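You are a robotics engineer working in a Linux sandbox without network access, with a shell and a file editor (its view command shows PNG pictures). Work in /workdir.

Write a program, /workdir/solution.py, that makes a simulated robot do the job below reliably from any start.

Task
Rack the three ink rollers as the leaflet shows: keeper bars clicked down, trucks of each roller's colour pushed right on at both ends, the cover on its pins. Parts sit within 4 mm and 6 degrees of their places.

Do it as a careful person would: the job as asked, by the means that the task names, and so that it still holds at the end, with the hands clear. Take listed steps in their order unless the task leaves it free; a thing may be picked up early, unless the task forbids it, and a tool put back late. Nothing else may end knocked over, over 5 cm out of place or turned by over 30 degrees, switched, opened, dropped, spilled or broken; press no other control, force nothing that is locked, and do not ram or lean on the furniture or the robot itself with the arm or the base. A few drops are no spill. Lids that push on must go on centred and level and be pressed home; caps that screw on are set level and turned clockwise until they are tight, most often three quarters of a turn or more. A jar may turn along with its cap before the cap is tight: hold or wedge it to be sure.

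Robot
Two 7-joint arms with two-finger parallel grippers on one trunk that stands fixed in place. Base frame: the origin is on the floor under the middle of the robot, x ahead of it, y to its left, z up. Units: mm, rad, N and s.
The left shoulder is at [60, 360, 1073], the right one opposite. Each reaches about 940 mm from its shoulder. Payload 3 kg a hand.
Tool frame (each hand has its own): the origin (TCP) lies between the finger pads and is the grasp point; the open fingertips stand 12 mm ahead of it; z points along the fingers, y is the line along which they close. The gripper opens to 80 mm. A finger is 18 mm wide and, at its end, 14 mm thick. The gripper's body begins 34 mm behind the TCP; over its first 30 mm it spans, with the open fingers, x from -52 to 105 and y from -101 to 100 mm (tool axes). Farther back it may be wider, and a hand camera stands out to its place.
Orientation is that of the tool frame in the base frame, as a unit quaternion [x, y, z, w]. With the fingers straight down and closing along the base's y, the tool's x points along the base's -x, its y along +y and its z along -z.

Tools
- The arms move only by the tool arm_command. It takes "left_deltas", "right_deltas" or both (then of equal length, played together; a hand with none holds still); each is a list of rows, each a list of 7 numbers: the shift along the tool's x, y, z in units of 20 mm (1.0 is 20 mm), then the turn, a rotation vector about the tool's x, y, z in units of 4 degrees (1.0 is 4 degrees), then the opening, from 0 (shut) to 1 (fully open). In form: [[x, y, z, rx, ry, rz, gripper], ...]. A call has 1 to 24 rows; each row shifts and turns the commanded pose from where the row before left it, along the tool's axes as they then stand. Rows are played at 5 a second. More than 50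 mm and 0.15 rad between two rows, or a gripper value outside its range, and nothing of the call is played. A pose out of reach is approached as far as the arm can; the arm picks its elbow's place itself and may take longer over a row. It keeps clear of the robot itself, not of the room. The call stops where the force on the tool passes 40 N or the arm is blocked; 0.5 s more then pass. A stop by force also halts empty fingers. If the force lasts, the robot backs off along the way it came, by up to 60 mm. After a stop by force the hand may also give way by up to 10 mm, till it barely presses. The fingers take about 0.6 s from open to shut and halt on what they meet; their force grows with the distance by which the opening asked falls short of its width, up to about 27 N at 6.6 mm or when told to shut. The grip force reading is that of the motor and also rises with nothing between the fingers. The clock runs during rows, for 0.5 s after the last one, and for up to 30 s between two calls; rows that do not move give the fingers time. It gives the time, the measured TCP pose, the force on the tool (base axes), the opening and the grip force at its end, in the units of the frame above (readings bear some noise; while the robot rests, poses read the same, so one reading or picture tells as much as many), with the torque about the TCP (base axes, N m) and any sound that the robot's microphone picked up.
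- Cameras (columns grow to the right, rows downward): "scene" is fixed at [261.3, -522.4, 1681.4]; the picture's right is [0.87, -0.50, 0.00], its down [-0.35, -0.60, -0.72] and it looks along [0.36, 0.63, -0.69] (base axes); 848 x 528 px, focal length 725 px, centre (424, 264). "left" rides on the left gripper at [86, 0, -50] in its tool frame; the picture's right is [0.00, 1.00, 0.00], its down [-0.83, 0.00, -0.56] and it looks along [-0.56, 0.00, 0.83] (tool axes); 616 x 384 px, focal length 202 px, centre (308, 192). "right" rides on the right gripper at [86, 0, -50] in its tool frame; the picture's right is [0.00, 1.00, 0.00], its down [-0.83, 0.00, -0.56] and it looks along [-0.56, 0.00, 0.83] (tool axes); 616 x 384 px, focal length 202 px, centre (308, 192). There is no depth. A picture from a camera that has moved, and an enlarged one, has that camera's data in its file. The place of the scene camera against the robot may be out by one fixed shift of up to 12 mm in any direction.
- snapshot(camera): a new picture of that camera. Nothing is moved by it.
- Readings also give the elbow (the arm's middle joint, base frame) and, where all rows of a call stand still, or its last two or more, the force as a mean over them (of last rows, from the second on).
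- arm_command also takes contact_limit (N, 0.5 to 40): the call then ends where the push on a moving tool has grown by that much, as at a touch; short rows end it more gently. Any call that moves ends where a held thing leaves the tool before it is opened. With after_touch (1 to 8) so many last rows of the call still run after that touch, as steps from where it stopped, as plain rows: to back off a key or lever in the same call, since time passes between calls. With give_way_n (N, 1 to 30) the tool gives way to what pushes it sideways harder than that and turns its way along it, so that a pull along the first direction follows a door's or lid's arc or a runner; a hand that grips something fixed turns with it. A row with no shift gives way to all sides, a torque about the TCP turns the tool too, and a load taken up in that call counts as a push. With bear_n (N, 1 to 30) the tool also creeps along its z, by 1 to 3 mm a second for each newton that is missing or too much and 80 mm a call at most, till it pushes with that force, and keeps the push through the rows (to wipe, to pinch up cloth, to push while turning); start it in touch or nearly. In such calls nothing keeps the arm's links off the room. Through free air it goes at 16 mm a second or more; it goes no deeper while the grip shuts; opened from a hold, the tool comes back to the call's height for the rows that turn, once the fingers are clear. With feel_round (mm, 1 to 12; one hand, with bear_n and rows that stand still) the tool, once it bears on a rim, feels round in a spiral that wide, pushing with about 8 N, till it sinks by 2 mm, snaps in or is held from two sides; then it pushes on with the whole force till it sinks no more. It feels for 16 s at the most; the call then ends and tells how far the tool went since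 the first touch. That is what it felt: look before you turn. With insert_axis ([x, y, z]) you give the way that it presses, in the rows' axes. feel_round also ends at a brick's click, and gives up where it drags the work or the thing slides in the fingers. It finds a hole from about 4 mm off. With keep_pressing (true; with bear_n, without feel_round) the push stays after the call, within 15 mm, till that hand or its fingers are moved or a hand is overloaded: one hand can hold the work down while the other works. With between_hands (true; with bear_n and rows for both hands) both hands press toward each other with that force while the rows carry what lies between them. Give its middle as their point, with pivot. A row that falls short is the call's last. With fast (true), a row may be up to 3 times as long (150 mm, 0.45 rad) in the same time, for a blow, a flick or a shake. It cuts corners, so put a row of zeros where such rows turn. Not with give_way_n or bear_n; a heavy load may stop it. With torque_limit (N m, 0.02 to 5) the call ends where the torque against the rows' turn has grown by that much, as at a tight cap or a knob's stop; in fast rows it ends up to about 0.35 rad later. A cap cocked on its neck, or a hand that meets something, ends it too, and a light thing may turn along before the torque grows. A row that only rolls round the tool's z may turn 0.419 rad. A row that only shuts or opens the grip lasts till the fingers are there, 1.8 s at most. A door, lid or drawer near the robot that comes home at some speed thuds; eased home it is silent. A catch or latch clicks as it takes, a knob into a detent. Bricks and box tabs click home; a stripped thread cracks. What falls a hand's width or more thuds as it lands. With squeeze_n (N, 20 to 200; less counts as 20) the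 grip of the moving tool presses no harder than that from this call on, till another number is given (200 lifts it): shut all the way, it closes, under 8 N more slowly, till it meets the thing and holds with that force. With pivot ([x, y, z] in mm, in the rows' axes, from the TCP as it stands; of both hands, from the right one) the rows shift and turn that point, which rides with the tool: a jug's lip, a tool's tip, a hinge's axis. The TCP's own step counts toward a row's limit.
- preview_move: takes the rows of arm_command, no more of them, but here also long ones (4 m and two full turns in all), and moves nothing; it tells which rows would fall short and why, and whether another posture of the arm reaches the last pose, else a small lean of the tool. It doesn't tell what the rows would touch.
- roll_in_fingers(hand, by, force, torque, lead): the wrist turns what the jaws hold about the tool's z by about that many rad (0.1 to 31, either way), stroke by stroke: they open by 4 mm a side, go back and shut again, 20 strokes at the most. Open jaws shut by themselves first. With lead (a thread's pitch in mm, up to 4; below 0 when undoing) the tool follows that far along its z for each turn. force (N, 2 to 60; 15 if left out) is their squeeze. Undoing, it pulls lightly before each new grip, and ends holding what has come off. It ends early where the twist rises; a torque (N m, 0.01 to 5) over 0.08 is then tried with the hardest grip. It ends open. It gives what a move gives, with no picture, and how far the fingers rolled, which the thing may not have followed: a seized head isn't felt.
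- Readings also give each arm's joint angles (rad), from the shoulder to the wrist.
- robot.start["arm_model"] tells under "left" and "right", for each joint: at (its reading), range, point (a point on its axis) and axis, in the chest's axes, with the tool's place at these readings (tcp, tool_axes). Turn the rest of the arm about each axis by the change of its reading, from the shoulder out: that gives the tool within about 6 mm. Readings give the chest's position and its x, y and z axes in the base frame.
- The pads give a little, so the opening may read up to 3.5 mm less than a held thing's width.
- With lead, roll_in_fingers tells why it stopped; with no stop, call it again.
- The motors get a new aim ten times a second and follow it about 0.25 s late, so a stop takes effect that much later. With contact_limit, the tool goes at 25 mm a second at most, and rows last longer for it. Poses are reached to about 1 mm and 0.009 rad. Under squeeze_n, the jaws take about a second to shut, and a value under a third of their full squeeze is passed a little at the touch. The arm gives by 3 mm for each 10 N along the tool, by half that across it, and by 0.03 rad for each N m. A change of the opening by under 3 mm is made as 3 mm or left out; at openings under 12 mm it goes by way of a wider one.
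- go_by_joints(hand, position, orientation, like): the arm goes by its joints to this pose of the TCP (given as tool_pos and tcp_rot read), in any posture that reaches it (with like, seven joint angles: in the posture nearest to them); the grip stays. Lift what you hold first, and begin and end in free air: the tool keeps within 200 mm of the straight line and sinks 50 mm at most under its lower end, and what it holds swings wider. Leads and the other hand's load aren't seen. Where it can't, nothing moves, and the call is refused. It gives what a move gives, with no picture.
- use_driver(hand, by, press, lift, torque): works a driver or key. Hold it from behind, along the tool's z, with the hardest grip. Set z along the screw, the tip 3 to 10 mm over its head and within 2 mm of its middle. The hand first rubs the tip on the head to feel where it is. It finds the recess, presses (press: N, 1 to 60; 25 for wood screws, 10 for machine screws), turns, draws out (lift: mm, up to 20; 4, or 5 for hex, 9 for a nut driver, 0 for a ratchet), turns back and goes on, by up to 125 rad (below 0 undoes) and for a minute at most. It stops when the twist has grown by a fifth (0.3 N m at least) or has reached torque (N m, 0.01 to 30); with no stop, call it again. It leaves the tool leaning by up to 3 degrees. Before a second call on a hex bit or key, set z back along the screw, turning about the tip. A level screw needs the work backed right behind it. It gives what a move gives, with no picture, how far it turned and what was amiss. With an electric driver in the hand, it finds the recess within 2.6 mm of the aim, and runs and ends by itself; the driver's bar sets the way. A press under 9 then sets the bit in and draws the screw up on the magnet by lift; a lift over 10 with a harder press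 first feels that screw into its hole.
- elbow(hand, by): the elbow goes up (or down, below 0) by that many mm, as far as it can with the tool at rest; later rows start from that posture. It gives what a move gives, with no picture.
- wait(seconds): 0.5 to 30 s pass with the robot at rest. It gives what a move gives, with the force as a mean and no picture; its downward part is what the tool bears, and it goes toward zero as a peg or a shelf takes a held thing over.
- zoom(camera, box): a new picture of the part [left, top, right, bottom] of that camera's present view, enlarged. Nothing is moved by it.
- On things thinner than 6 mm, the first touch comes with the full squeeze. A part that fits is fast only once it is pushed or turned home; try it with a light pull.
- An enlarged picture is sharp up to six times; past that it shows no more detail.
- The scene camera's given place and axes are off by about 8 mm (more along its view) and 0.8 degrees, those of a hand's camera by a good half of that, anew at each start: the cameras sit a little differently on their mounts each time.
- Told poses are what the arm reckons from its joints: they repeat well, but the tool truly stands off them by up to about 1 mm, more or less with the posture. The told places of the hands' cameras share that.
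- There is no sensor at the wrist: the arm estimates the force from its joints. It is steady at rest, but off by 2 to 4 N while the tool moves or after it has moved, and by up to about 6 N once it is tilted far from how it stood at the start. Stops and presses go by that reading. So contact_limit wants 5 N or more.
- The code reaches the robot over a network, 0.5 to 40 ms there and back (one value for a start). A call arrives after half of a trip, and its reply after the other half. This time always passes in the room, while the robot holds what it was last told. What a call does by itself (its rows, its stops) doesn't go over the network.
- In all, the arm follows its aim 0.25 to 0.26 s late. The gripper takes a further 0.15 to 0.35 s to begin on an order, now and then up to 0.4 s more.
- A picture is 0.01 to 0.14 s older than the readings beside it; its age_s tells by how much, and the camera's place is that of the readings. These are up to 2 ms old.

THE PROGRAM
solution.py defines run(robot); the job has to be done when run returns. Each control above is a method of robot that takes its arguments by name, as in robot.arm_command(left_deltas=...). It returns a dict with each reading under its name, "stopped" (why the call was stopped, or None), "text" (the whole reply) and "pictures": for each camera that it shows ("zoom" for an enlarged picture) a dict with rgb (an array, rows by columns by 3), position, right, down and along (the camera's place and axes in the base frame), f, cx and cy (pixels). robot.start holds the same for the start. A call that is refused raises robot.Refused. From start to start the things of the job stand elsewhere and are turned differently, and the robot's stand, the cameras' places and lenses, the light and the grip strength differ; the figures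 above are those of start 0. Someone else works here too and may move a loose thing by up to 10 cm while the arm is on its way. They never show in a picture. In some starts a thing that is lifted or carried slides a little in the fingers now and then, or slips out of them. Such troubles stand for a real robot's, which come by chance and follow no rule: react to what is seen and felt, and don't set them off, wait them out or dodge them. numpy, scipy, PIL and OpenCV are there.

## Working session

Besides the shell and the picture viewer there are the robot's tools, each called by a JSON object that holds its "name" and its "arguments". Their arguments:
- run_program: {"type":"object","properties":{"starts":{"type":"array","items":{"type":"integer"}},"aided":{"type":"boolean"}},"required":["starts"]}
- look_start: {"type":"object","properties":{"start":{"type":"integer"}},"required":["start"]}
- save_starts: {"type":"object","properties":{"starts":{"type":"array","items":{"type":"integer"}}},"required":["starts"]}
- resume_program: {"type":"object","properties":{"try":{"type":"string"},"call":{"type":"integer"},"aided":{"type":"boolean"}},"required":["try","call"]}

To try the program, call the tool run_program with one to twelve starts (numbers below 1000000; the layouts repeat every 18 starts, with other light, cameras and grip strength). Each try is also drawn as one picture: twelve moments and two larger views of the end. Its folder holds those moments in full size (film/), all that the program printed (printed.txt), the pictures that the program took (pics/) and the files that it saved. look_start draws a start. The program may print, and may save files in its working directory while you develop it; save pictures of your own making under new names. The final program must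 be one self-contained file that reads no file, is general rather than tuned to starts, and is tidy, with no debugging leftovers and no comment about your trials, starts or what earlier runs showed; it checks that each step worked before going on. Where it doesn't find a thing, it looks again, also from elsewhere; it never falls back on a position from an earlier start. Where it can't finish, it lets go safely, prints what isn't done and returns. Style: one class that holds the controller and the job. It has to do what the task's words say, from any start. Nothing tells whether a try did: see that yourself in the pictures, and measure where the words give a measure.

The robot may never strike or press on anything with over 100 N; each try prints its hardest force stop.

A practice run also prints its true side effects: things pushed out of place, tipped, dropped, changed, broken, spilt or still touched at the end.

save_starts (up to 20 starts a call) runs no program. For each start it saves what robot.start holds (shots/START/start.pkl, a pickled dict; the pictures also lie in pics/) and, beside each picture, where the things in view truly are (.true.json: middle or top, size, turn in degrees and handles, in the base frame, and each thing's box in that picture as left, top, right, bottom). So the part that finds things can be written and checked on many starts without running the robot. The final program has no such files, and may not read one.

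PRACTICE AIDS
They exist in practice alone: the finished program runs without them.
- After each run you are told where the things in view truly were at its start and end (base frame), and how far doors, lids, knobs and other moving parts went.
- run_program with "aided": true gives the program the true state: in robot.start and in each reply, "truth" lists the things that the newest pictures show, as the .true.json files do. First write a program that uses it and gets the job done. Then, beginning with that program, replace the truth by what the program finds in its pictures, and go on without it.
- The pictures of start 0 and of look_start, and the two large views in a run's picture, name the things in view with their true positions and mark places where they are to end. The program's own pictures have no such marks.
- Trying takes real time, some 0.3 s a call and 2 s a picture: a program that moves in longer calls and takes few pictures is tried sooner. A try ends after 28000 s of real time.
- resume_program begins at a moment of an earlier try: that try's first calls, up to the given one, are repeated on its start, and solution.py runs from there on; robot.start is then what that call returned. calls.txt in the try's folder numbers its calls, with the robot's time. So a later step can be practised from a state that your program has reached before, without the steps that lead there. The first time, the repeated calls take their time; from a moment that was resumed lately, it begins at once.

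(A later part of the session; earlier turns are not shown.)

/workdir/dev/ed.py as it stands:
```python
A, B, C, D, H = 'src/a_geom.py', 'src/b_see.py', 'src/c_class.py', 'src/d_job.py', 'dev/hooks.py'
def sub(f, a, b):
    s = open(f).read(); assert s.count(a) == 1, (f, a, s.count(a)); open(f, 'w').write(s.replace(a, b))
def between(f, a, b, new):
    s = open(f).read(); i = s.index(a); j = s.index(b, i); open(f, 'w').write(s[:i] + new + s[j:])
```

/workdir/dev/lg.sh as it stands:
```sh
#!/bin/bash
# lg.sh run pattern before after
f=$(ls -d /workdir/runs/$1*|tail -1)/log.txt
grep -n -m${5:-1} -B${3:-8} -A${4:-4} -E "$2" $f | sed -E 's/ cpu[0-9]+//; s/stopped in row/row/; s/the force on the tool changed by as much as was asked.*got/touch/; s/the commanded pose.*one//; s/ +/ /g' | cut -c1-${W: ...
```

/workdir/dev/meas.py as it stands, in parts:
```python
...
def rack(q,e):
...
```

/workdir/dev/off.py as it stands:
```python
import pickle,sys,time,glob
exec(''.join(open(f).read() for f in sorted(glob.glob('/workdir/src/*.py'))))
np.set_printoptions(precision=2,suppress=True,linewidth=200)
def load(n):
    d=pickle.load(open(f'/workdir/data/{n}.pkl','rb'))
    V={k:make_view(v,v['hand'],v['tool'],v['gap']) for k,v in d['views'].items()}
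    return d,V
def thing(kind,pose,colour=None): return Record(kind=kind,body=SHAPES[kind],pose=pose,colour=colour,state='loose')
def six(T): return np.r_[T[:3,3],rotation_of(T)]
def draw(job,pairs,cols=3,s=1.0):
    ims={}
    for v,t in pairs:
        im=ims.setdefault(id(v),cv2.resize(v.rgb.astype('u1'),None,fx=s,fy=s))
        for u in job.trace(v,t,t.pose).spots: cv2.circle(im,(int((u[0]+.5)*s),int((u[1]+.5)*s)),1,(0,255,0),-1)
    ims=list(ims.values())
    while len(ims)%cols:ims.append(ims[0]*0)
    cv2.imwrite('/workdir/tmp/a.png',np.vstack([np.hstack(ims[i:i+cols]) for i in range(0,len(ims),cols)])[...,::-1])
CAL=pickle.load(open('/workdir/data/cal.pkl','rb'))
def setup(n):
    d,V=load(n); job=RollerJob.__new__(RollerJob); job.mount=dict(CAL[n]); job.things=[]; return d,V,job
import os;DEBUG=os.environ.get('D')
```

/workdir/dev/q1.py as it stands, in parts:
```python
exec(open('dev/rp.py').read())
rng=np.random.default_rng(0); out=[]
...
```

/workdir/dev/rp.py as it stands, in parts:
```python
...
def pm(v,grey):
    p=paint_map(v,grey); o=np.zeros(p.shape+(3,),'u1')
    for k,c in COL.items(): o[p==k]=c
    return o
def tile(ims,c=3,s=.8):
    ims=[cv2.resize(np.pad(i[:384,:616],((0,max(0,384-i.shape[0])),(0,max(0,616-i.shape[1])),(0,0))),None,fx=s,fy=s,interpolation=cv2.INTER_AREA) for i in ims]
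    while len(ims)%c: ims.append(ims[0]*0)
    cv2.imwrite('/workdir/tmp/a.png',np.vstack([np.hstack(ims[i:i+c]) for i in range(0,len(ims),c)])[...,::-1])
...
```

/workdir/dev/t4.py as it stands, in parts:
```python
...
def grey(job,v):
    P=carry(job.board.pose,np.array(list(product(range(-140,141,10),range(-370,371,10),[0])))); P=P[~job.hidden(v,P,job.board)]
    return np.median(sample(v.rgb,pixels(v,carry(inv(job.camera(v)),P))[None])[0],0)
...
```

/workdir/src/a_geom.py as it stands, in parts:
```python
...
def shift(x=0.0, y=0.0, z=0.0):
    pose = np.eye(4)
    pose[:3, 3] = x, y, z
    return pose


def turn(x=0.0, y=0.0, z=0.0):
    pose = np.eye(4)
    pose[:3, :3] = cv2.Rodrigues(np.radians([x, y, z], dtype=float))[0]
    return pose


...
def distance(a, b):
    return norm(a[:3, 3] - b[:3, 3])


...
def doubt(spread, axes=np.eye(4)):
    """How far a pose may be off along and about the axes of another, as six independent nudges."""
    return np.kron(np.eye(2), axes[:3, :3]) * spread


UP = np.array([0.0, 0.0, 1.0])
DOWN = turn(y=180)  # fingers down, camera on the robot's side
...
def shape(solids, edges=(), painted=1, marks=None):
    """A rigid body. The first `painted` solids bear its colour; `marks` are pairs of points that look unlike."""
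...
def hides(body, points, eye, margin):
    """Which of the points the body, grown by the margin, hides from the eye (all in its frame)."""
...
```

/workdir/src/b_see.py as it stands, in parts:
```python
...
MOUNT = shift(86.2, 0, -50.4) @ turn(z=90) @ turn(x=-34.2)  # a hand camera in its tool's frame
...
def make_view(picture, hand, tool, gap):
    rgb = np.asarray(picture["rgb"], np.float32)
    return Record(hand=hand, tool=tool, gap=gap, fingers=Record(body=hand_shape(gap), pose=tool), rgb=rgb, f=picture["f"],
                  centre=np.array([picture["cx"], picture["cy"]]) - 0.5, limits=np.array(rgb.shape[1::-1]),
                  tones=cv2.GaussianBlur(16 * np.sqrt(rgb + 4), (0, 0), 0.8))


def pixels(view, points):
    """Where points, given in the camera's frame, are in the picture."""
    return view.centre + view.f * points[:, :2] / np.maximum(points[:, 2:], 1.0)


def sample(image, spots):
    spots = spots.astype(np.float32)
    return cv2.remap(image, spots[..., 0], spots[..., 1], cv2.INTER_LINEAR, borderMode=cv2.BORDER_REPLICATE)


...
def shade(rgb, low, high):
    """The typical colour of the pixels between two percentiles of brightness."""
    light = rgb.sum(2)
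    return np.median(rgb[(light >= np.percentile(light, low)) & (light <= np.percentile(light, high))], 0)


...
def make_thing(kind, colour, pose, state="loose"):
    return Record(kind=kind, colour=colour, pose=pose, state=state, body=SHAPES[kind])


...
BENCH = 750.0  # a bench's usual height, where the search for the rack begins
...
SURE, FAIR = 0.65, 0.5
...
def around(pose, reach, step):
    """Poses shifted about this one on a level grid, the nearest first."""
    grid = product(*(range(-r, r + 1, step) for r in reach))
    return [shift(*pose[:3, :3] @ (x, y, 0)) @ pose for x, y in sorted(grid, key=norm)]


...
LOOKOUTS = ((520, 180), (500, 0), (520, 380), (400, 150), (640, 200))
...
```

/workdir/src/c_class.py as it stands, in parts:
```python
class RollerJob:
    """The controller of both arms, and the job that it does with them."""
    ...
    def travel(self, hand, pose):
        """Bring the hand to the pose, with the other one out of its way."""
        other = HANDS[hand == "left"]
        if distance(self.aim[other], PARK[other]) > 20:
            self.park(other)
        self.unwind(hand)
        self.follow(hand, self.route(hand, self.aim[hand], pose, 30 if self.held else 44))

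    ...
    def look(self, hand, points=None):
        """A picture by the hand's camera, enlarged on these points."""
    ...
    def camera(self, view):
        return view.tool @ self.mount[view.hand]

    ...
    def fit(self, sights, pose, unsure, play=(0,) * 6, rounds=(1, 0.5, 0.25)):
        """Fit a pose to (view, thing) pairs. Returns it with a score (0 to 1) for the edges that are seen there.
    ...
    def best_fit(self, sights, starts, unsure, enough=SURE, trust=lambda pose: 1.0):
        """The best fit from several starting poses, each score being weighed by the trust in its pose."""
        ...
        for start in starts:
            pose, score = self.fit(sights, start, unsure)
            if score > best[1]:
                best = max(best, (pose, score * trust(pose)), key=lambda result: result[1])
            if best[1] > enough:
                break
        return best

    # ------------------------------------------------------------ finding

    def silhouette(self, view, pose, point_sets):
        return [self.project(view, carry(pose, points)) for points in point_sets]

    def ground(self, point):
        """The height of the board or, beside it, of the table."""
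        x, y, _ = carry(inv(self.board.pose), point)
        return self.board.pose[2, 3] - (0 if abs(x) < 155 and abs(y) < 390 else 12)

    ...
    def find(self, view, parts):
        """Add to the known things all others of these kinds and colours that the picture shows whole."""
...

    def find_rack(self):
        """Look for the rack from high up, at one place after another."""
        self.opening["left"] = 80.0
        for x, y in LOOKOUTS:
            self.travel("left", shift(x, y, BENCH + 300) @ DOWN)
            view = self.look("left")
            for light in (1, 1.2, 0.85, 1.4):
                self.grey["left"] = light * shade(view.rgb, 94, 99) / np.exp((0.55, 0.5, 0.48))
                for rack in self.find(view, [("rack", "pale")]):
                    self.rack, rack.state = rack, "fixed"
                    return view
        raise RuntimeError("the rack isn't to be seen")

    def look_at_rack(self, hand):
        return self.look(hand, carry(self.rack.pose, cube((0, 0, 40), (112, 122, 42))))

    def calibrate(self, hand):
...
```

View /workdir/tmp/a.png

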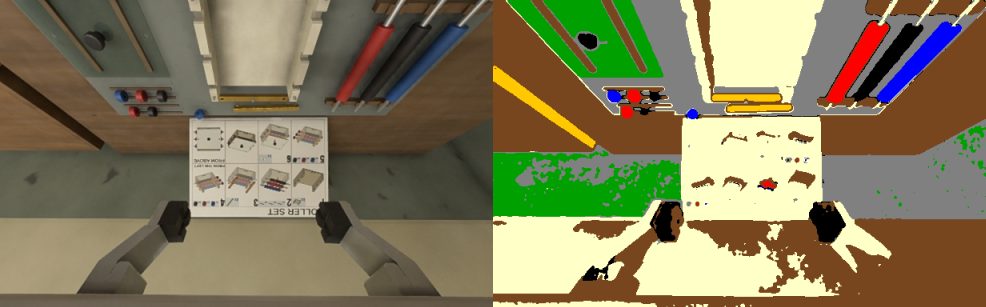

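{"name": "run_program", "arguments": {"starts": [57,60,61,70,71], "aided": true}}

```text
start 57: the program ran to its end; ended at 930 s after 580 calls; force stops 0; side effects: none; picture: runs/021_start57/film.png
truly, at the start (base frame, mm): black ink roller middle [647.0, 434.0, 773.0], turned 0.0 degrees; black roller truck middle [684.0, 55.0, 766.0], turned -167.0 degrees; black roller truck middle [776.0, -115.0, 766.0], turned -90.0 degrees; red ink roller middle [647.0, 374.0, 773.0], turned 0.0 degrees; red roller truck middle [721.0, -115.0, 766.0], turned -90.0 degrees; red roller truck middle [776.0, -165.0, 766.0], turned -90.0 degrees; blue ink roller middle [647.0, 494.0, 773.0], turned 0.0 degrees; blue roller truck middle [723.0, -165.0, 766.0], turned -90.0 degrees; blue roller truck middle [773.0, 17.0, 766.0], turned 88.0 degrees; dust cover middle [592.0, -120.0, 774.0], turned -90.0 degrees; keeper bar middle [737.0, 194.0, 759.0], turned 177.0 degrees; keeper bar middle [777.0, 160.0, 762.0], turned 0.0 degrees; roller rack middle [602.0, 160.0, 789.0], turned -90.0 degrees; roller board middle [647.0, 160.0, 757.0], turned -90.0 degrees
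truly, at the end (base frame, mm): black ink roller middle [546.0, 161.0, 808.0], turned -90.0 degrees; black roller truck middle [546.0, 63.0, 807.0], turned -90.0 degrees; black roller truck middle [547.0, 258.0, 807.0], turned 90.0 degrees; red ink roller middle [602.0, 160.0, 808.0], turned -90.0 degrees; red roller truck middle [602.0, 63.0, 807.0], turned -90.0 degrees; red roller truck middle [602.0, 258.0, 807.0], turned 90.0 degrees; blue ink roller middle [658.0, 160.0, 808.0], turned -90.0 degrees; blue roller truck middle [658.0, 258.0, 807.0], turned -90.0 degrees; blue roller truck middle [658.0, 63.0, 807.0], turned 90.0 degrees; dust cover middle [602.0, 160.0, 844.0], turned -90.0 degrees; keeper bar middle [602.0, 77.0, 829.0], turned -90.0 degrees; keeper bar middle [602.0, 244.0, 829.0], turned -90.0 degrees; roller rack middle [602.0, 160.0, 789.0], turned -90.0 degrees
Setback: the roller slipped out of the fingers.
Setback: the truck isn't where it was.
The rollers are racked and covered.
time 930 cpu 43

start 60: the program ran to its end; ended at 648 s after 446 calls; force stops 0; side effects: none; picture: runs/021_start60/film.png
truly, at the start (base frame, mm): black ink roller middle [647.0, 434.0, 773.0], turned 0.0 degrees; black roller truck middle [753.0, -2.0, 766.0], turned 174.0 degrees; black roller truck middle [775.0, -128.0, 767.0], turned -149.0 degrees; red ink roller middle [647.0, 374.0, 773.0], turned 0.0 degrees; red roller truck middle [722.0, -101.0, 766.0], turned 20.0 degrees; red roller truck middle [776.0, -165.0, 766.0], turned -90.0 degrees; blue ink roller middle [647.0, 494.0, 773.0], turned 0.0 degrees; blue roller truck middle [723.0, -165.0, 766.0], turned -90.0 degrees; blue roller truck middle [787.0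, -12.0, 766.0], turned 30.0 degrees; dust cover middle [592.0, -120.0, 774.0], turned -90.0 degrees; keeper bar middle [732.0, 160.0, 762.0], turned 0.0 degrees; keeper bar middle [777.0, 160.0, 762.0], turned 0.0 degrees; roller rack middle [602.0, 160.0, 789.0], turned -90.0 degrees; roller board middle [647.0, 160.0, 757.0], turned -90.0 degrees; roller leaflet middle [926.0, 84.0, 873.0], turned -91.0 degrees
truly, at the end (base frame, mm): black ink roller middle [546.0, 162.0, 808.0], turned -90.0 degrees; black roller truck middle [546.0, 259.0, 807.0], turned -90.0 degrees; black roller truck middle [545.0, 63.0, 807.0], turned -90.0 degrees; red ink roller middle [602.0, 159.0, 808.0], turned -90.0 degrees; red roller truck middle [603.0, 258.0, 807.0], turned -90.0 degrees; red roller truck middle [602.0, 63.0, 807.0], turned 90.0 degrees; blue ink roller middle [658.0, 159.0, 808.0], turned -90.0 degrees; blue roller truck middle [674.0, 45.0, 759.0], turned -178.0 degrees; blue roller truck middle [658.0, 258.0, 807.0], turned -90.0 degrees; dust cover middle [592.0, -120.0, 774.0], turned -90.0 degrees; keeper bar middle [602.0, 77.0, 829.0], turned 90.0 degrees; keeper bar middle [602.0, 244.0, 829.0], turned -90.0 degrees; roller rack middle [602.0, 160.0, 789.0], turned -90.0 degrees
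Setback: the bar slipped out of the fingers.
Setback: the truck slipped out of the fingers.
Setback: there is no clear way to take the truck.
Setback: there is no clear way to take the truck.
Setback: there is no clear way to take the truck.
Setback: there is no clear way to take the truck.
Setback: there is no clear way to take the truck.
Setback: there is no clear way to take the truck.
Setback: there is no clear way to take the truck.
Setback: there is no clear way to take the truck.
Setback: there is no clear way to take the truck.
Setback: there is no clear way to take the truck.
Setback: there is no clear way to take the truck.
Not done: the right blue truck, the cover.
time 648 cpu 41

start 61: the program ran to its end; ended at 319 s after 193 calls; force stops 0; side effects: none; picture: runs/021_start61/film.png
truly, at the start (base frame, mm): black ink roller middle [697.0, 484.0, 773.0], turned 0.0 degrees; black roller truck middle [799.0, 4.0, 767.0], turned 124.0 degrees; black roller truck middle [825.0, -65.0, 766.0], turned -90.0 degrees; red ink roller middle [697.0, 424.0, 773.0], turned 0.0 degrees; red roller truck middle [747.0, -62.0, 766.0], turned -171.0 degrees; red roller truck middle [825.0, -115.0, 766.0], turned -90.0 degrees; blue ink roller middle [697.0, 544.0, 773.0], turned 0.0 degrees; blue roller truck middle [772.0, -115.0, 766.0], turned -90.0 degrees; blue roller truck middle [834.0, 66.0, 766.0], turned 97.0 degrees; dust cover middle [642.0, -70.0, 774.0], turned -90.0 degrees; keeper bar middle [782.0, 210.0, 762.0], turned 0.0 degrees; keeper bar middle [830.0, 291.0, 759.0], turned 89.0 degrees; roller rack middle [652.0, 210.0, 789.0], turned -90.0 degrees; roller board middle [697.0, 210.0, 757.0], turned -90.0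 degrees
truly, at the end (base frame, mm): black ink roller middle [596.0, 211.0, 808.0], turned -90.0 degrees; black roller truck middle [799.0, 4.0, 767.0], turned 123.0 degrees; black roller truck middle [826.0, -65.0, 766.0], turned -90.0 degrees; red ink roller middle [652.0, 211.0, 808.0], turned -90.0 degrees; red roller truck middle [747.0, -65.0, 766.0], turned -171.0 degrees; red roller truck middle [826.0, -115.0, 766.0], turned -90.0 degrees; blue ink roller middle [708.0, 211.0, 808.0], turned -90.0 degrees; blue roller truck middle [773.0, -115.0, 766.0], turned -90.0 degrees; blue roller truck middle [837.0, 66.0, 766.0], turned 97.0 degrees; dust cover middle [642.0, -70.0, 774.0], turned -90.0 degrees; keeper bar middle [652.0, 293.0, 829.0], turned 90.0 degrees; keeper bar middle [830.0, 291.0, 759.0], turned 115.0 degrees; roller rack middle [652.0, 210.0, 789.0], turned -90.0 degrees
Setback: the rack isn't to be seen.
Setback: the rack isn't to be seen.
Setback: there is no clear way to take the bar.
Setback: there is no clear way to take the bar.
Setback: there is no clear way to take the bar.
Setback: there is no clear way to take the bar.
Setback: there is no clear way to take the bar.
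Setback: there is no clear way to take the bar.
Setback: there is no clear way to take the bar.
Setback: there is no clear way to take the bar.
Setback: there is no clear way to take the bar.
Setback: there is no clear way to take the bar.
Setback: there is no clear way to take the bar.
Setback: there is no clear way to take the bar.
Setback: there is no clear way to take the bar.
Not done: the right keeper bar, the left black truck, the left red truck, the left blue truck, the right black truck, the right red truck, the right blue truck, the cover.
time 319 cpu 72

start 70: the program ran to its end; ended at 680 s after 454 calls; force stops 1, the hardest at 40 N; side effects: none; picture: runs/021_start70/film.png
truly, at the start (base frame, mm): black ink roller middle [697.0, 484.0, 773.0], turned 0.0 degrees; black roller truck middle [744.0, 56.0, 766.0], turned 67.0 degrees; black roller truck middle [824.0, -65.0, 766.0], turned -90.0 degrees; red ink roller middle [697.0, 424.0, 773.0], turned 0.0 degrees; red roller truck middle [771.0, -65.0, 766.0], turned -90.0 degrees; red roller truck middle [824.0, -115.0, 766.0], turned -90.0 degrees; blue ink roller middle [697.0, 544.0, 773.0], turned 0.0 degrees; blue roller truck middle [771.0, -115.0, 766.0], turned -90.0 degrees; blue roller truck middle [797.0, 21.0, 766.0], turned -179.0 degrees; dust cover middle [642.0, -70.0, 774.0], turned -90.0 degrees; keeper bar middle [785.0, 223.0, 759.0], turned 4.0 degrees; keeper bar middle [827.0, 210.0, 762.0], turned 0.0 degrees; roller rack middle [652.0, 210.0, 789.0], turned -90.0 degrees; roller board middle [697.0, 210.0, 757.0], turned -90.0 degrees
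truly, at the end (base frame, mm): black ink roller middle [598.0, 211.0, 808.0], turned -90.0 degrees; black roller truck middle [597.0, 307.0, 807.0], turned -90.0 degrees; black roller truck middle [598.0, 112.0, 807.0], turned -90.0 degrees; red ink roller middle [654.0, 211.0, 808.0], turned -90.0 degrees; red roller truck middle [654.0, 308.0, 807.0], turned -90.0 degrees; red roller truck middle [654.0, 112.0, 807.0], turned -90.0 degrees; blue ink roller middle [710.0, 211.0, 808.0], turned -90.0 degrees; blue roller truck middle [710.0, 112.0, 807.0], turned -90.0 degrees; blue roller truck middle [710.0, 308.0, 807.0], turned 90.0 degrees; dust cover middle [654.0, 210.0, 844.0], turned -90.0 degrees; keeper bar middle [653.0, 293.0, 829.0], turned -90.0 degrees; keeper bar middle [654.0, 126.0, 829.0], turned -90.0 degrees; roller rack middle [654.0, 210.0, 789.0], turned -90.0 degrees
The rollers are racked and covered.
time 680 cpu 36

start 71: the program ran to its end; ended at 897 s after 552 calls; force stops 0; side effects: none; picture: runs/021_start71/film.png
truly, at the start (base frame, mm): black ink roller middle [647.0, 434.0, 773.0], turned 0.0 degrees; black roller truck middle [731.0, -28.0, 766.0], turned 120.0 degrees; black roller truck middle [776.0, -115.0, 766.0], turned -90.0 degrees; red ink roller middle [647.0, 374.0, 773.0], turned 0.0 degrees; red roller truck middle [723.0, -115.0, 766.0], turned -90.0 degrees; red roller truck middle [776.0, -165.0, 766.0], turned -90.0 degrees; blue ink roller middle [647.0, 494.0, 773.0], turned 0.0 degrees; blue roller truck middle [723.0, -165.0, 766.0], turned -90.0 degrees; blue roller truck middle [751.0, 28.0, 766.0], turned 147.0 degrees; dust cover middle [592.0, -120.0, 774.0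], turned -90.0 degrees; keeper bar middle [719.0, 181.0, 759.0], turned 74.0 degrees; keeper bar middle [771.0, 227.0, 759.0], turned 79.0 degrees; roller rack middle [602.0, 160.0, 789.0], turned -90.0 degrees; roller board middle [647.0, 160.0, 757.0], turned -90.0 degrees
truly, at the end (base frame, mm): black ink roller middle [546.0, 161.0, 808.0], turned -90.0 degrees; black roller truck middle [546.0, 258.0, 807.0], turned -90.0 degrees; black roller truck middle [546.0, 62.0, 807.0], turned -90.0 degrees; red ink roller middle [602.0, 161.0, 808.0], turned -90.0 degrees; red roller truck middle [602.0, 257.0, 807.0], turned -90.0 degrees; red roller truck middle [602.0, 62.0, 807.0], turned -90.0 degrees; blue ink roller middle [658.0, 161.0, 808.0], turned -90.0 degrees; blue roller truck middle [657.0, 62.0, 807.0], turned -90.0 degrees; blue roller truck middle [659.0, 258.0, 807.0], turned -90.0 degrees; dust cover middle [602.0, 160.0, 844.0], turned -90.0 degrees; keeper bar middle [602.0, 76.0, 829.0], turned -90.0 degrees; keeper bar middle [602.0, 243.0, 829.0], turned -90.0 degrees; roller rack middle [602.0, 160.0, 789.0], turned -90.0 degrees
Setback: the bar isn't where it was.
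Setback: the fingers didn't get hold of the bar.
Setback: the bar isn't where it was.
The rollers are racked and covered.
time 897 cpu 60
```

```bash
cd /workdir; W=230 dev/lg.sh 021_start61 "RAISE" 3 12 3 | head -60; echo; W=230 dev/lg.sh 021_start60 "truck slipped" 8 10; grep -h -c joints runs/021_*/log.txt; grep -h unwound runs/021_*/log.txt; grep -h "  ! " runs/021_start70/log.txt | grep -v "changed by as much" | cut -c1-200 | head
```

```text
1:[28s] RAISE find_rack the rack isn't to be seen
2:[57s] RAISE find_rack the rack isn't to be seen
3-[73s] rack [660.6 215.4 742.8 0.3 -0.2 0.4] err[ 8.5 5.2 -8.7]
4-[88s] cal left [ 1.8 -0.4 -9.7 0.2 -0.9 -0. ] [651.9 210.4 752.1 0. 0. 0.1] err[-0.1 0.4 0.6]
5-[96s] leaflet ['black', 'red', 'blue'] 0.9540710584134219
6-[107s] cal right [-4.6 3.8 -6.2 0.1 0.1 0.3] [652.1 209.6 752. 0. 0. 0. ] err[ 0.1 -0.4 0.5]
7-[113s] see 1 black cover [ -10.3 -280.2 9.8] err[-0.2 -0.7 1.8]; black truck [ 146.6 -206.1 14. ] err[-0.3 -0.5 -1. ]; black truck [ 172.1 -275.3 14.2] err[-0.7 -0.7 0.2]; red truck [ 94.8 -272.1 13.8] err[-0.1 -0.5 -0.2]; red t
8-[121s] see 2 brass bar [130.1 0.5 -0.2] err[0.2 0.1 0.3]; brass bar [187.7 78.8 7.1] err[-0.3 0.5 0. ];
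9-[126s] see 3 black roller [ 45.3 274.7 20.5] err[ 0.3 0.3 -0.5]; red roller [ 45.1 215.1 20.8] err[ 0.2 0.6 -0.1]; blue roller [ 44.9 334.8 20.4] err[-0. 0.3 -0.6];
10-[126s] plan brass bar left stage cost 48.8 g8 [817.8 295.2 766.4] yaw -17 tilt 10 [434.6 530.1 767. ] yaw -0 tilt 45
11-[132s] see 4
12-[132s] lose brass bar [839.6 288.9 757.8]
13:[132s] RAISE choose there is no clear way to take the bar
14-[136s] plan black roller left final cost 1.3 g0 [697.3 484.3 772.5] yaw 0 tilt 0 [596.1 209.6 808. ] yaw -90 tilt 0
15-[139s] see 5
16-[139s] plan black roller left final cost 0.4 g0 [697.1 484.7 772. ] yaw 0 tilt 0 [596.1 209.6 808. ] yaw -90 tilt 0
17-[150s] pinched 27.4
18-[157s] held 6 0.71 [-0.4 0.1 -0.2 0. -1.3 -0.1] err[ 0.1 -0.6 0.3]
19-[157s] rack 7 0.74 moved 0.8 err[-0.4 0.2 0.3]
20-[171s] drive the black roller True [0.1 0.1 0.2] [-0.4, -0.7, 7.0]
21-[175s] offset 8 0.60 [-0.2 -1.1 -1. -0.3 0. 0. ] err[ 0.4 -1.8 -1.2]
22-[176s] plan red roller left final cost 4.5 g0 [697.2 424.6 772.9] yaw -0 tilt 0 [651.6 210.2 807.8] yaw -90 tilt 8
23-[181s] see 9
24-[181s] plan red roller left final cost 2.2 g0 [697. 424.3 772.8] yaw -0 tilt 0 [651.6 210.2 807.8] yaw -90 tilt 8
25-[191s] pinched 27.4

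123-[588s] ! row 14 (right hand): touch None
124-[594s] offset 54 0.80 [-0.2 0.2 -1. 0.6 0. 0.4] err[-0.3 0.2 1.1]
125-[596s] plan blue truck right final cost 6.6 g3 [ 722.3 -171.1 771.7] yaw 80 tilt 3 [657.5 57.1 814.3] yaw 90 tilt 8
126-[598s] see 55
127-[598s] plan blue truck right final cost 7.1 g3 [ 722.7 -169.8 771.6] yaw 91 tilt 8 [657.5 57.1 814.3] yaw 90 tilt 8
128-[606s] pinched 26.9
129-[608s] ! row 12 (right hand): the held thing left the tool; thud
130-[610s] lose blue truck [657.3 31.5 880.9]
131:[610s] RAISE travel the truck slipped out of the fingers
132-[620s] see 56 blue truck [ 72.7 -116.8 5.9] err[ 0.1 -0.6 -0. ];
133-[620s] lose blue truck [674.1 44.4 759. ]
134-[620s] RAISE choose there is no clear way to take the truck
135-[622s] see 57 blue truck [ 72.7 -116.2 6.1] err[ 0.2 -0.1 0.2];
136-[622s] lose blue truck [674.2 44.9 759.2]
137-[622s] RAISE choose there is no clear way to take the truck
138-[624s] see 58 blue truck [ 72.3 -116.3 6. ] err[-0.2 -0.2 0. ];
139-[624s] lose blue truck [673.8 44.8 759. ]
140-[624s] RAISE choose there is no clear way to take the truck
141-[626s] see 59 blue truck [ 72.7 -116.5 6. ] err[ 0.2 -0.4 0.1];
5
0
0
1
5
[410s cpu22]    unwound [ 0.3 -0.5  0.1  2.6  0.   1.   0.3]
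[561s cpu28]    unwound [-0.2 -0.6  0.6  2.6  0.3  1.1  0.1]
[692s cpu30]    unwound [-0.2 -0.6  0.6  2.6  0.3  1.1  0.1]
[811s cpu33]    unwound [-0.2 -0.6  0.6  2.6  0.3  1.1  0.1]
[547s cpu38]    unwound [-0.1 -0.5  0.4  2.6  0.2  1.   0.1]
[273s cpu24]    ! None snap
[316s cpu25]    ! None snap
[522s cpu30]    ! stopped in row 1 (right hand): the force on the tool passed its limit at 40 N (the readings are from after the stop); the commanded pose is now the measured one None
```

```bash
cd /workdir; ls runs/021_start61/pics | head -20; python3 - <<'EOF'
import cv2,glob,numpy as np
f=sorted(glob.glob('runs/021_start61/pics/*zoom*.png'))[:3]+glob.glob('runs/021_start61/o002*')+glob.glob('runs/021_start61/o004*')+glob.glob('runs/021_start60/o056*')
ims=[cv2.imread(x) for x in f]; ims=[cv2.resize(np.pad(i[:384,:616],((0,max(0,384-i.shape[0])),(0,max(0,616-i.shape[1])),(0,0))),None,fx=.8,fy=.8,interpolation=cv2.INTER_AREA) for i in ims]
while len(ims)%3: ims.append(ims[0]*0)
cv2.imwrite('tmp/a.png',np.vstack([np.hstack(ims[i:i+3]) for i in range(0,len(ims),3)]))
EOF
```

```text
000_left.json
000_left.png
000_right.json
000_right.png
000_scene.json
000_scene.png
004_zoom.json
004_zoom.png
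007_zoom.json
007_zoom.png
009_zoom.json
009_zoom.png
012_zoom.json
012_zoom.png
015_zoom.json
015_zoom.png
018_zoom.json
018_zoom.png
021_zoom.json
021_zoom.png
```

View /workdir/tmp/a.png

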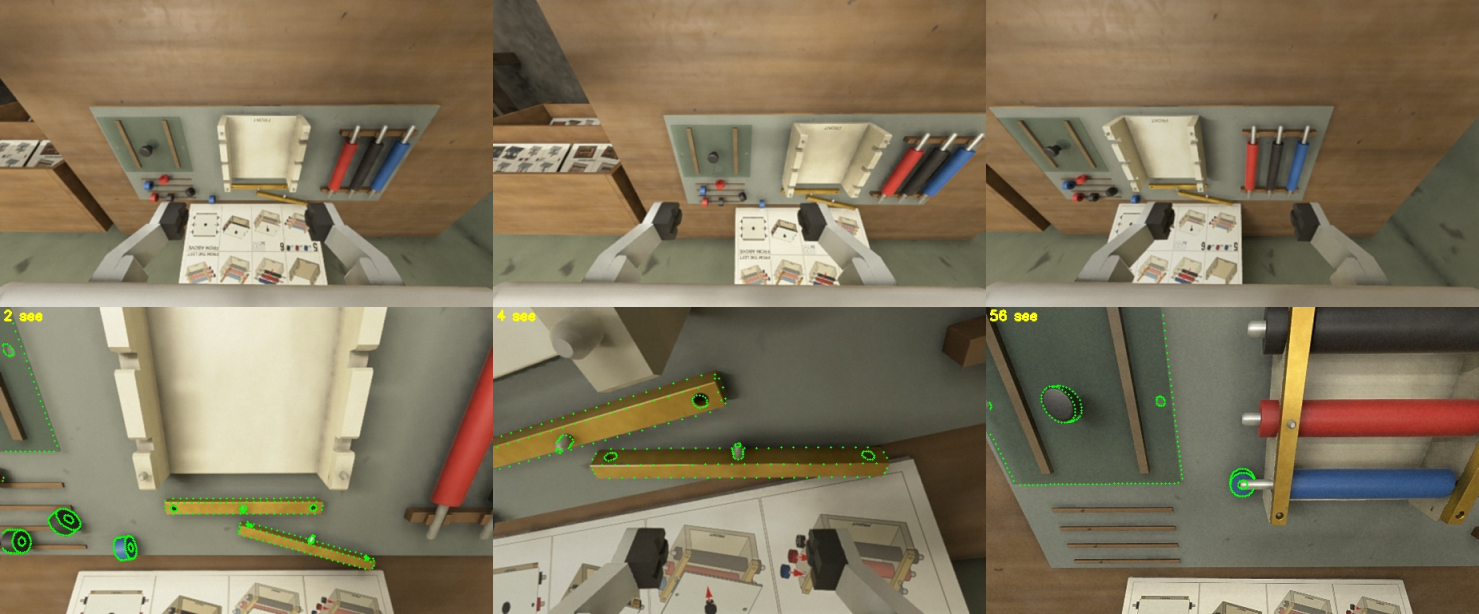

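```bash
cd /workdir; cat runs/021_start61/pics/004_zoom.json | tr -d ' \n' | cut -c1-400; echo; cat > /tmp/v2.py <<'EOF'
exec(open('dev/rp.py').read())
import json
ims=[]
for name,(x,y) in zip(('004','007','009'),LOOKOUTS):
    j=json.load(open(f'runs/021_start61/pics/{name}_zoom.json')); j['rgb']=cv2.imread(f'runs/021_start61/pics/{name}_zoom.png')[...,::-1]
    v=make_view(j,'left',shift(x,y,BENCH+300)@DOWN,80)
    job=RollerJob.__new__(RollerJob); job.mount={'left':MOUNT}; job.things=[]; job.board=job.rack=None; job.clues=[]
    _g=RollerJob.guesses; _t=RollerJob.track
    def g(s,v,t,e,b,top):
        r=_g(s,v,t,e,b,top); r and print('  ',b.sum(),top,[(round(a,2),p[:3,3].round()) for a,p in r]); return r
    def tr(s,v,t,p): r=_t(s,v,t,p); print('      ',six(r[0]).round(),round(r[1],2)); return r
    RollerJob.guesses=g; RollerJob.track=tr
    for light in (1,1.2,1.4):
        job.grey={'left':light*shade(v.rgb,94,99)/np.exp((0.55,0.5,0.48))}; print(name,light,job.grey); job.things=[]
        job.find(v,[('rack','pale')]); ims.append(pm(v,job.grey['left']))
    RollerJob.guesses=_g; RollerJob.track=_t
tile(ims,3,.7)
EOF
python3 /tmp/v2.py | head -60
```

```text
{"position":[434.8,180.0,1100.5],"right":[-0.0006,1.0,-0.0002],"down":[0.8273,0.0007,0.5618],"along":[0.5618,0.0002,-0.8273],"f":202.4,"cx":308.0,"cy":192.0,"age_s":0.111}

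004 1 {'left': array([128.66, 132.22, 120.66])}
   21394 750.0 [(0.92, array([636., 240., 750.]))]
       [630. 228. 759.   0.   0.  89.] 0.14
   21394 710.0 [(0.8, array([651., 240., 710.]))]
       [651. 235. 699.  -0.   0.   1.] 0.27
   21394 790.0 [(0.97, array([629., 163., 790.]))]
       [587. 174. 841.  -0.   0.   1.] 0.14
004 1.2 {'left': array([154.39, 158.67, 144.8 ])}
   13976 750.0 [(0.76, array([637., 130., 750.]))]
       [607. 140. 782.   0.  -0. -90.] 0.12
   13976 710.0 [(0.89, array([672., 246., 710.]))]
       [627. 226. 768.   0.  -0.  89.] 0.18
   13976 790.0 [(0.96, array([631., 168., 790.]))]
       [602. 165. 830.  -0.   0.  -2.] 0.13
004 1.4 {'left': array([180.12, 185.11, 168.93])}
   4944 750.0 [(0.6, array([658., 175., 750.]))]
   4944 710.0 [(0.76, array([666., 198., 710.]))]
       [641. 202. 731.   0.  -0. -90.] 0.24
   4944 790.0 [(0.41, array([633., 162., 790.]))]
007 1 {'left': array([129.81, 132.83, 122.52])}
007 1.2 {'left': array([155.78, 159.4 , 147.02])}
   13501 750.0 [(0.61, array([630., 194., 750.]))]
   13501 710.0 [(0.69, array([665., 217., 710.]))]
   13501 790.0 [(0.72, array([626., 117., 790.]))]
       [597.  83. 842.  -0.  -0.   1.] 0.18
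007 1.4 {'left': array([181.74, 185.96, 171.53])}
   7901 750.0 [(0.83, array([947.,  69., 750.]))]
       [1003.   76.  717.   -0.   -0.   89.] 0.17
   7901 790.0 [(0.87, array([1019.,   78.,  790.]))]
       [1018.   74.  796.    0.   -0.   87.] 0.18
   3027 750.0 [(0.23, array([658., 235., 750.]))]
   3027 710.0 [(0.36, array([669., 238., 710.]))]
009 1 {'left': array([120.01, 123.73, 112.  ])}
   21885 750.0 [(0.75, array([631., 229., 750.]))]
       [628. 240. 765.  -0.   0.  88.] 0.24
   21885 710.0 [(0.88, array([654., 211., 710.]))]
       [652. 214. 717.   0.  -0.  87.] 0.18
   21885 790.0 [(0.85, array([628., 217., 790.]))]
       [613. 243. 820.  -0.   0.  -0.] 0.18
009 1.2 {'left': array([144.01, 148.48, 134.4 ])}
   14792 750.0 [(0.61, array([646., 185., 750.]))]
   14792 710.0 [(0.87, array([654., 218., 710.]))]
       [635. 239. 752.  -0.  -0.  90.] 0.23
   14792 790.0 [(0.76, array([627., 222., 790.]))]
       [617. 232. 809.  -0.  -0.  -0.] 0.16
009 1.4 {'left': array([168.01, 173.23, 156.8 ])}
   7677 750.0 [(0.78, array([1075.,  235.,  750.]))]
       [1102.  229.  732.    0.    0.   79.] 0.12
   7677 790.0 [(0.78, array([1014.,  237.,  790.]))]
       [948. 245. 827.  -0.  -0.  76.] 0.14
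   5305 750.0 [(0.55, array([657., 208., 750.]))]
   5305 710.0 [(0.77, array([654., 216., 710.]))]
       [651. 215. 719.   0.   0.  87.] 0.21
   5305 790.0 [(0.38, array([625., 316., 790.]))]
```

View /workdir/tmp/a.png

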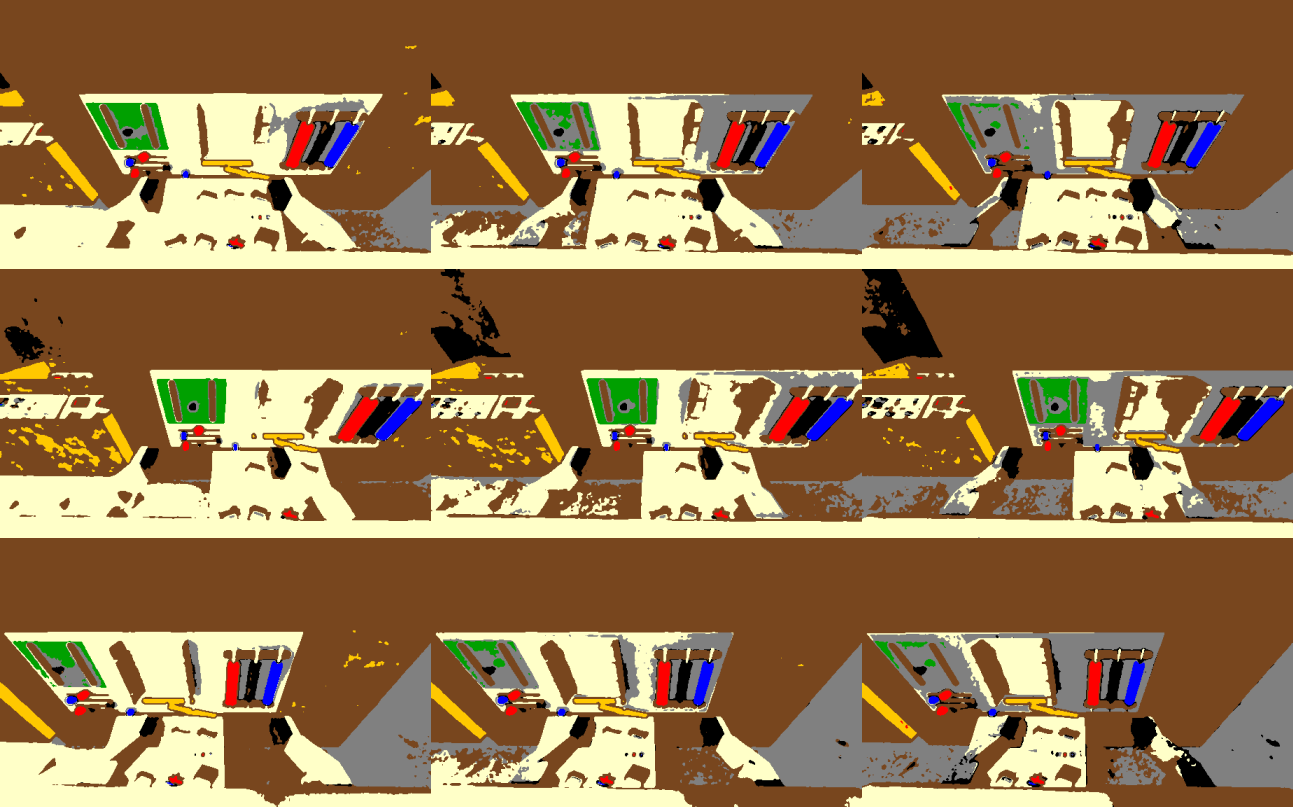

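```bash
cd /workdir; cat > /tmp/e8.py <<'EOF'
exec(open('dev/ed.py').read())
sub(C, "    # ------------------------------------------------------------ finding\n", '''    def scan(self, view, thing, poses):
        """The few among very many poses at which the picture best shows the edges on top of the thing."""
        edges = thing.body.edges[~hides(thing.body, thing.body.edges[:, :3], 1e4 * UP, -0.35)]
        edges, tones, merits = edges[edges[:, 5] == 0], cv2.GaussianBlur(view.tones, (0, 0), 1.2), []
        for batch in np.array_split(inv(self.camera(view)) @ poses, len(poses) // 500 + 1):
            spots, ahead = (pixels(view, points @ batch[:, :3, :3].transpose(0, 2, 1) + batch[:, None, :3, 3])
                            for points in (edges[:, :3], edges[:, :3] + edges[:, 3:]))
            along = 1.5 * (ahead - spots) / norm(ahead - spots, axis=2, keepdims=True)
            across, lengthwise = (np.sqrt(np.minimum(norm(sample(tones, spots + way) - sample(tones, spots - way), axis=2), 25))
                                  for way in (along[..., ::-1] * (-1, 1), along))
            merits += list(((across - lengthwise) * ((spots > 0) & (spots < view.limits)).all(2)).mean(1))
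        best = []
        for index in np.argsort(merits)[:-300:-1]:
            if all(distance(poses[index], other) > 15 for other in best):
                best.append(poses[index])
        return best[:6]

    # ------------------------------------------------------------ finding
''')
sub(B, "view.f * points[:, :2] / np.maximum(points[:, 2:], 1.0)", "view.f * points[..., :2] / np.maximum(points[..., 2:], 1.0)")
between(C, "    def find_rack(self)", "    def look_at_rack", '''    def find_rack(self):
        """Look for the rack from high up, at one place after another. Returns the view that shows it."""
        self.opening["left"], rack = 80.0, make_thing("rack", "pale", None, "fixed")
        for x, y in LOOKOUTS:
            self.travel("left", shift(x, y, BENCH + 300) @ DOWN)
            view = self.look("left")
            places = np.array(around(shift(x + 70, y, BENCH), (180, 240), 6))
            for yaw, height in product(sorted(range(-30, 31, 5), key=abs), (0, -25, 25)):
                starts = self.scan(view, rack, shift(z=height) @ places @ turn(z=yaw))
                rack.pose, score = self.best_fit([(view, rack)], starts, doubt((8, 8, 10, 0.3, 0.3, 2)))
                if score > FAIR:
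                    self.things, self.rack = [rack], rack
                    return view
        raise RuntimeError("the rack isn't to be seen")

''')
EOF
python3 /tmp/e8.py;  cat > dev/t17.py <<'EOF'
exec(open('dev/rp.py').read())
import json
seen=set()
for f in sorted(glob.glob('runs/*/pics/0[01]*_zoom.json'),reverse=True):
    j=json.load(open(f)); n=f.split('start')[1].split('/')[0]
    if abs(j['f']-202)>12 or j['position'][2]<1090 or (n,round(j['position'][1]/50)) in seen or j['along'][0]<.5: continue
    seen.add((n,round(j['position'][1]/50)))
    j['rgb']=cv2.imread(f[:-4]+'png')[...,::-1]; x,y=j['position'][0]+86,j['position'][1]
    v=make_view(j,'left',shift(x,y,j['position'][2]-50)@DOWN,80)
    job=RollerJob.__new__(RollerJob); job.mount={'left':MOUNT}; job.things=[]; rack=make_thing('rack','pale',None,'fixed'); t0=time.time()
    st=job.scan(v,rack,np.array(around(shift(x+70,y,BENCH),(180,240),6)))
    r=[job.fit([(v,rack)],p,doubt((8,8,10,.3,.3,2))) for p in st]
    print(n,round(x),round(y),round(time.time()-t0,1),*[f'{p[0,3]:.0f},{p[1,3]:.0f},{p[2,3]:.0f}:{s:.2f}' for p,s in r[:5]])
EOF
python3 dev/t17.py
```

```text
71 519 180 0.7 596,157,762:0.53 602,326,751:0.24 593,-9,769:0.19 651,157,763:0.22 539,158,762:0.24
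70 521 179 0.7 656,205,757:0.71 635,-30,755:0.14 635,-31,754:0.14 655,38,758:0.18 634,38,755:0.15
61 520 181 0.7 658,215,747:0.66 713,215,748:0.23 653,49,754:0.15 602,215,747:0.29 631,50,766:0.23
61 400 150 0.7 658,217,748:0.60 618,390,760:0.13 623,375,762:0.21 603,216,747:0.22 555,381,752:0.12
61 520 380 0.7 661,216,743:0.59 697,231,760:0.11 660,254,744:0.16 586,231,761:0.16 657,150,747:0.06
61 501 0 0.6 658,214,749:0.63 713,215,750:0.21 601,213,750:0.23 658,215,749:0.64 727,-217,754:0.08
60 520 179 0.7 598,161,748:0.67 596,-4,756:0.27 543,161,748:0.29 598,161,748:0.67 654,162,748:0.29
57 520 180 0.6 592,157,762:0.66 599,326,755:0.28 589,-9,766:0.28 536,158,762:0.25 648,157,762:0.29
54 519 180 0.6 652,214,750:0.69 707,214,750:0.28 648,48,757:0.19 632,-37,745:0.14 652,214,750:0.68
19 518 179 0.7 598,212,750:0.65 542,213,751:0.28 602,380,748:0.30 594,46,759:0.19 654,212,751:0.24
18 520 180 0.6 649,216,751:0.66 704,216,751:0.28 649,49,751:0.15 593,216,751:0.29 630,-23,743:0.12
21 560 200 0.7 594,158,752:0.66 594,-8,756:0.24 650,157,752:0.25 538,158,752:0.26 690,157,753:0.19
```

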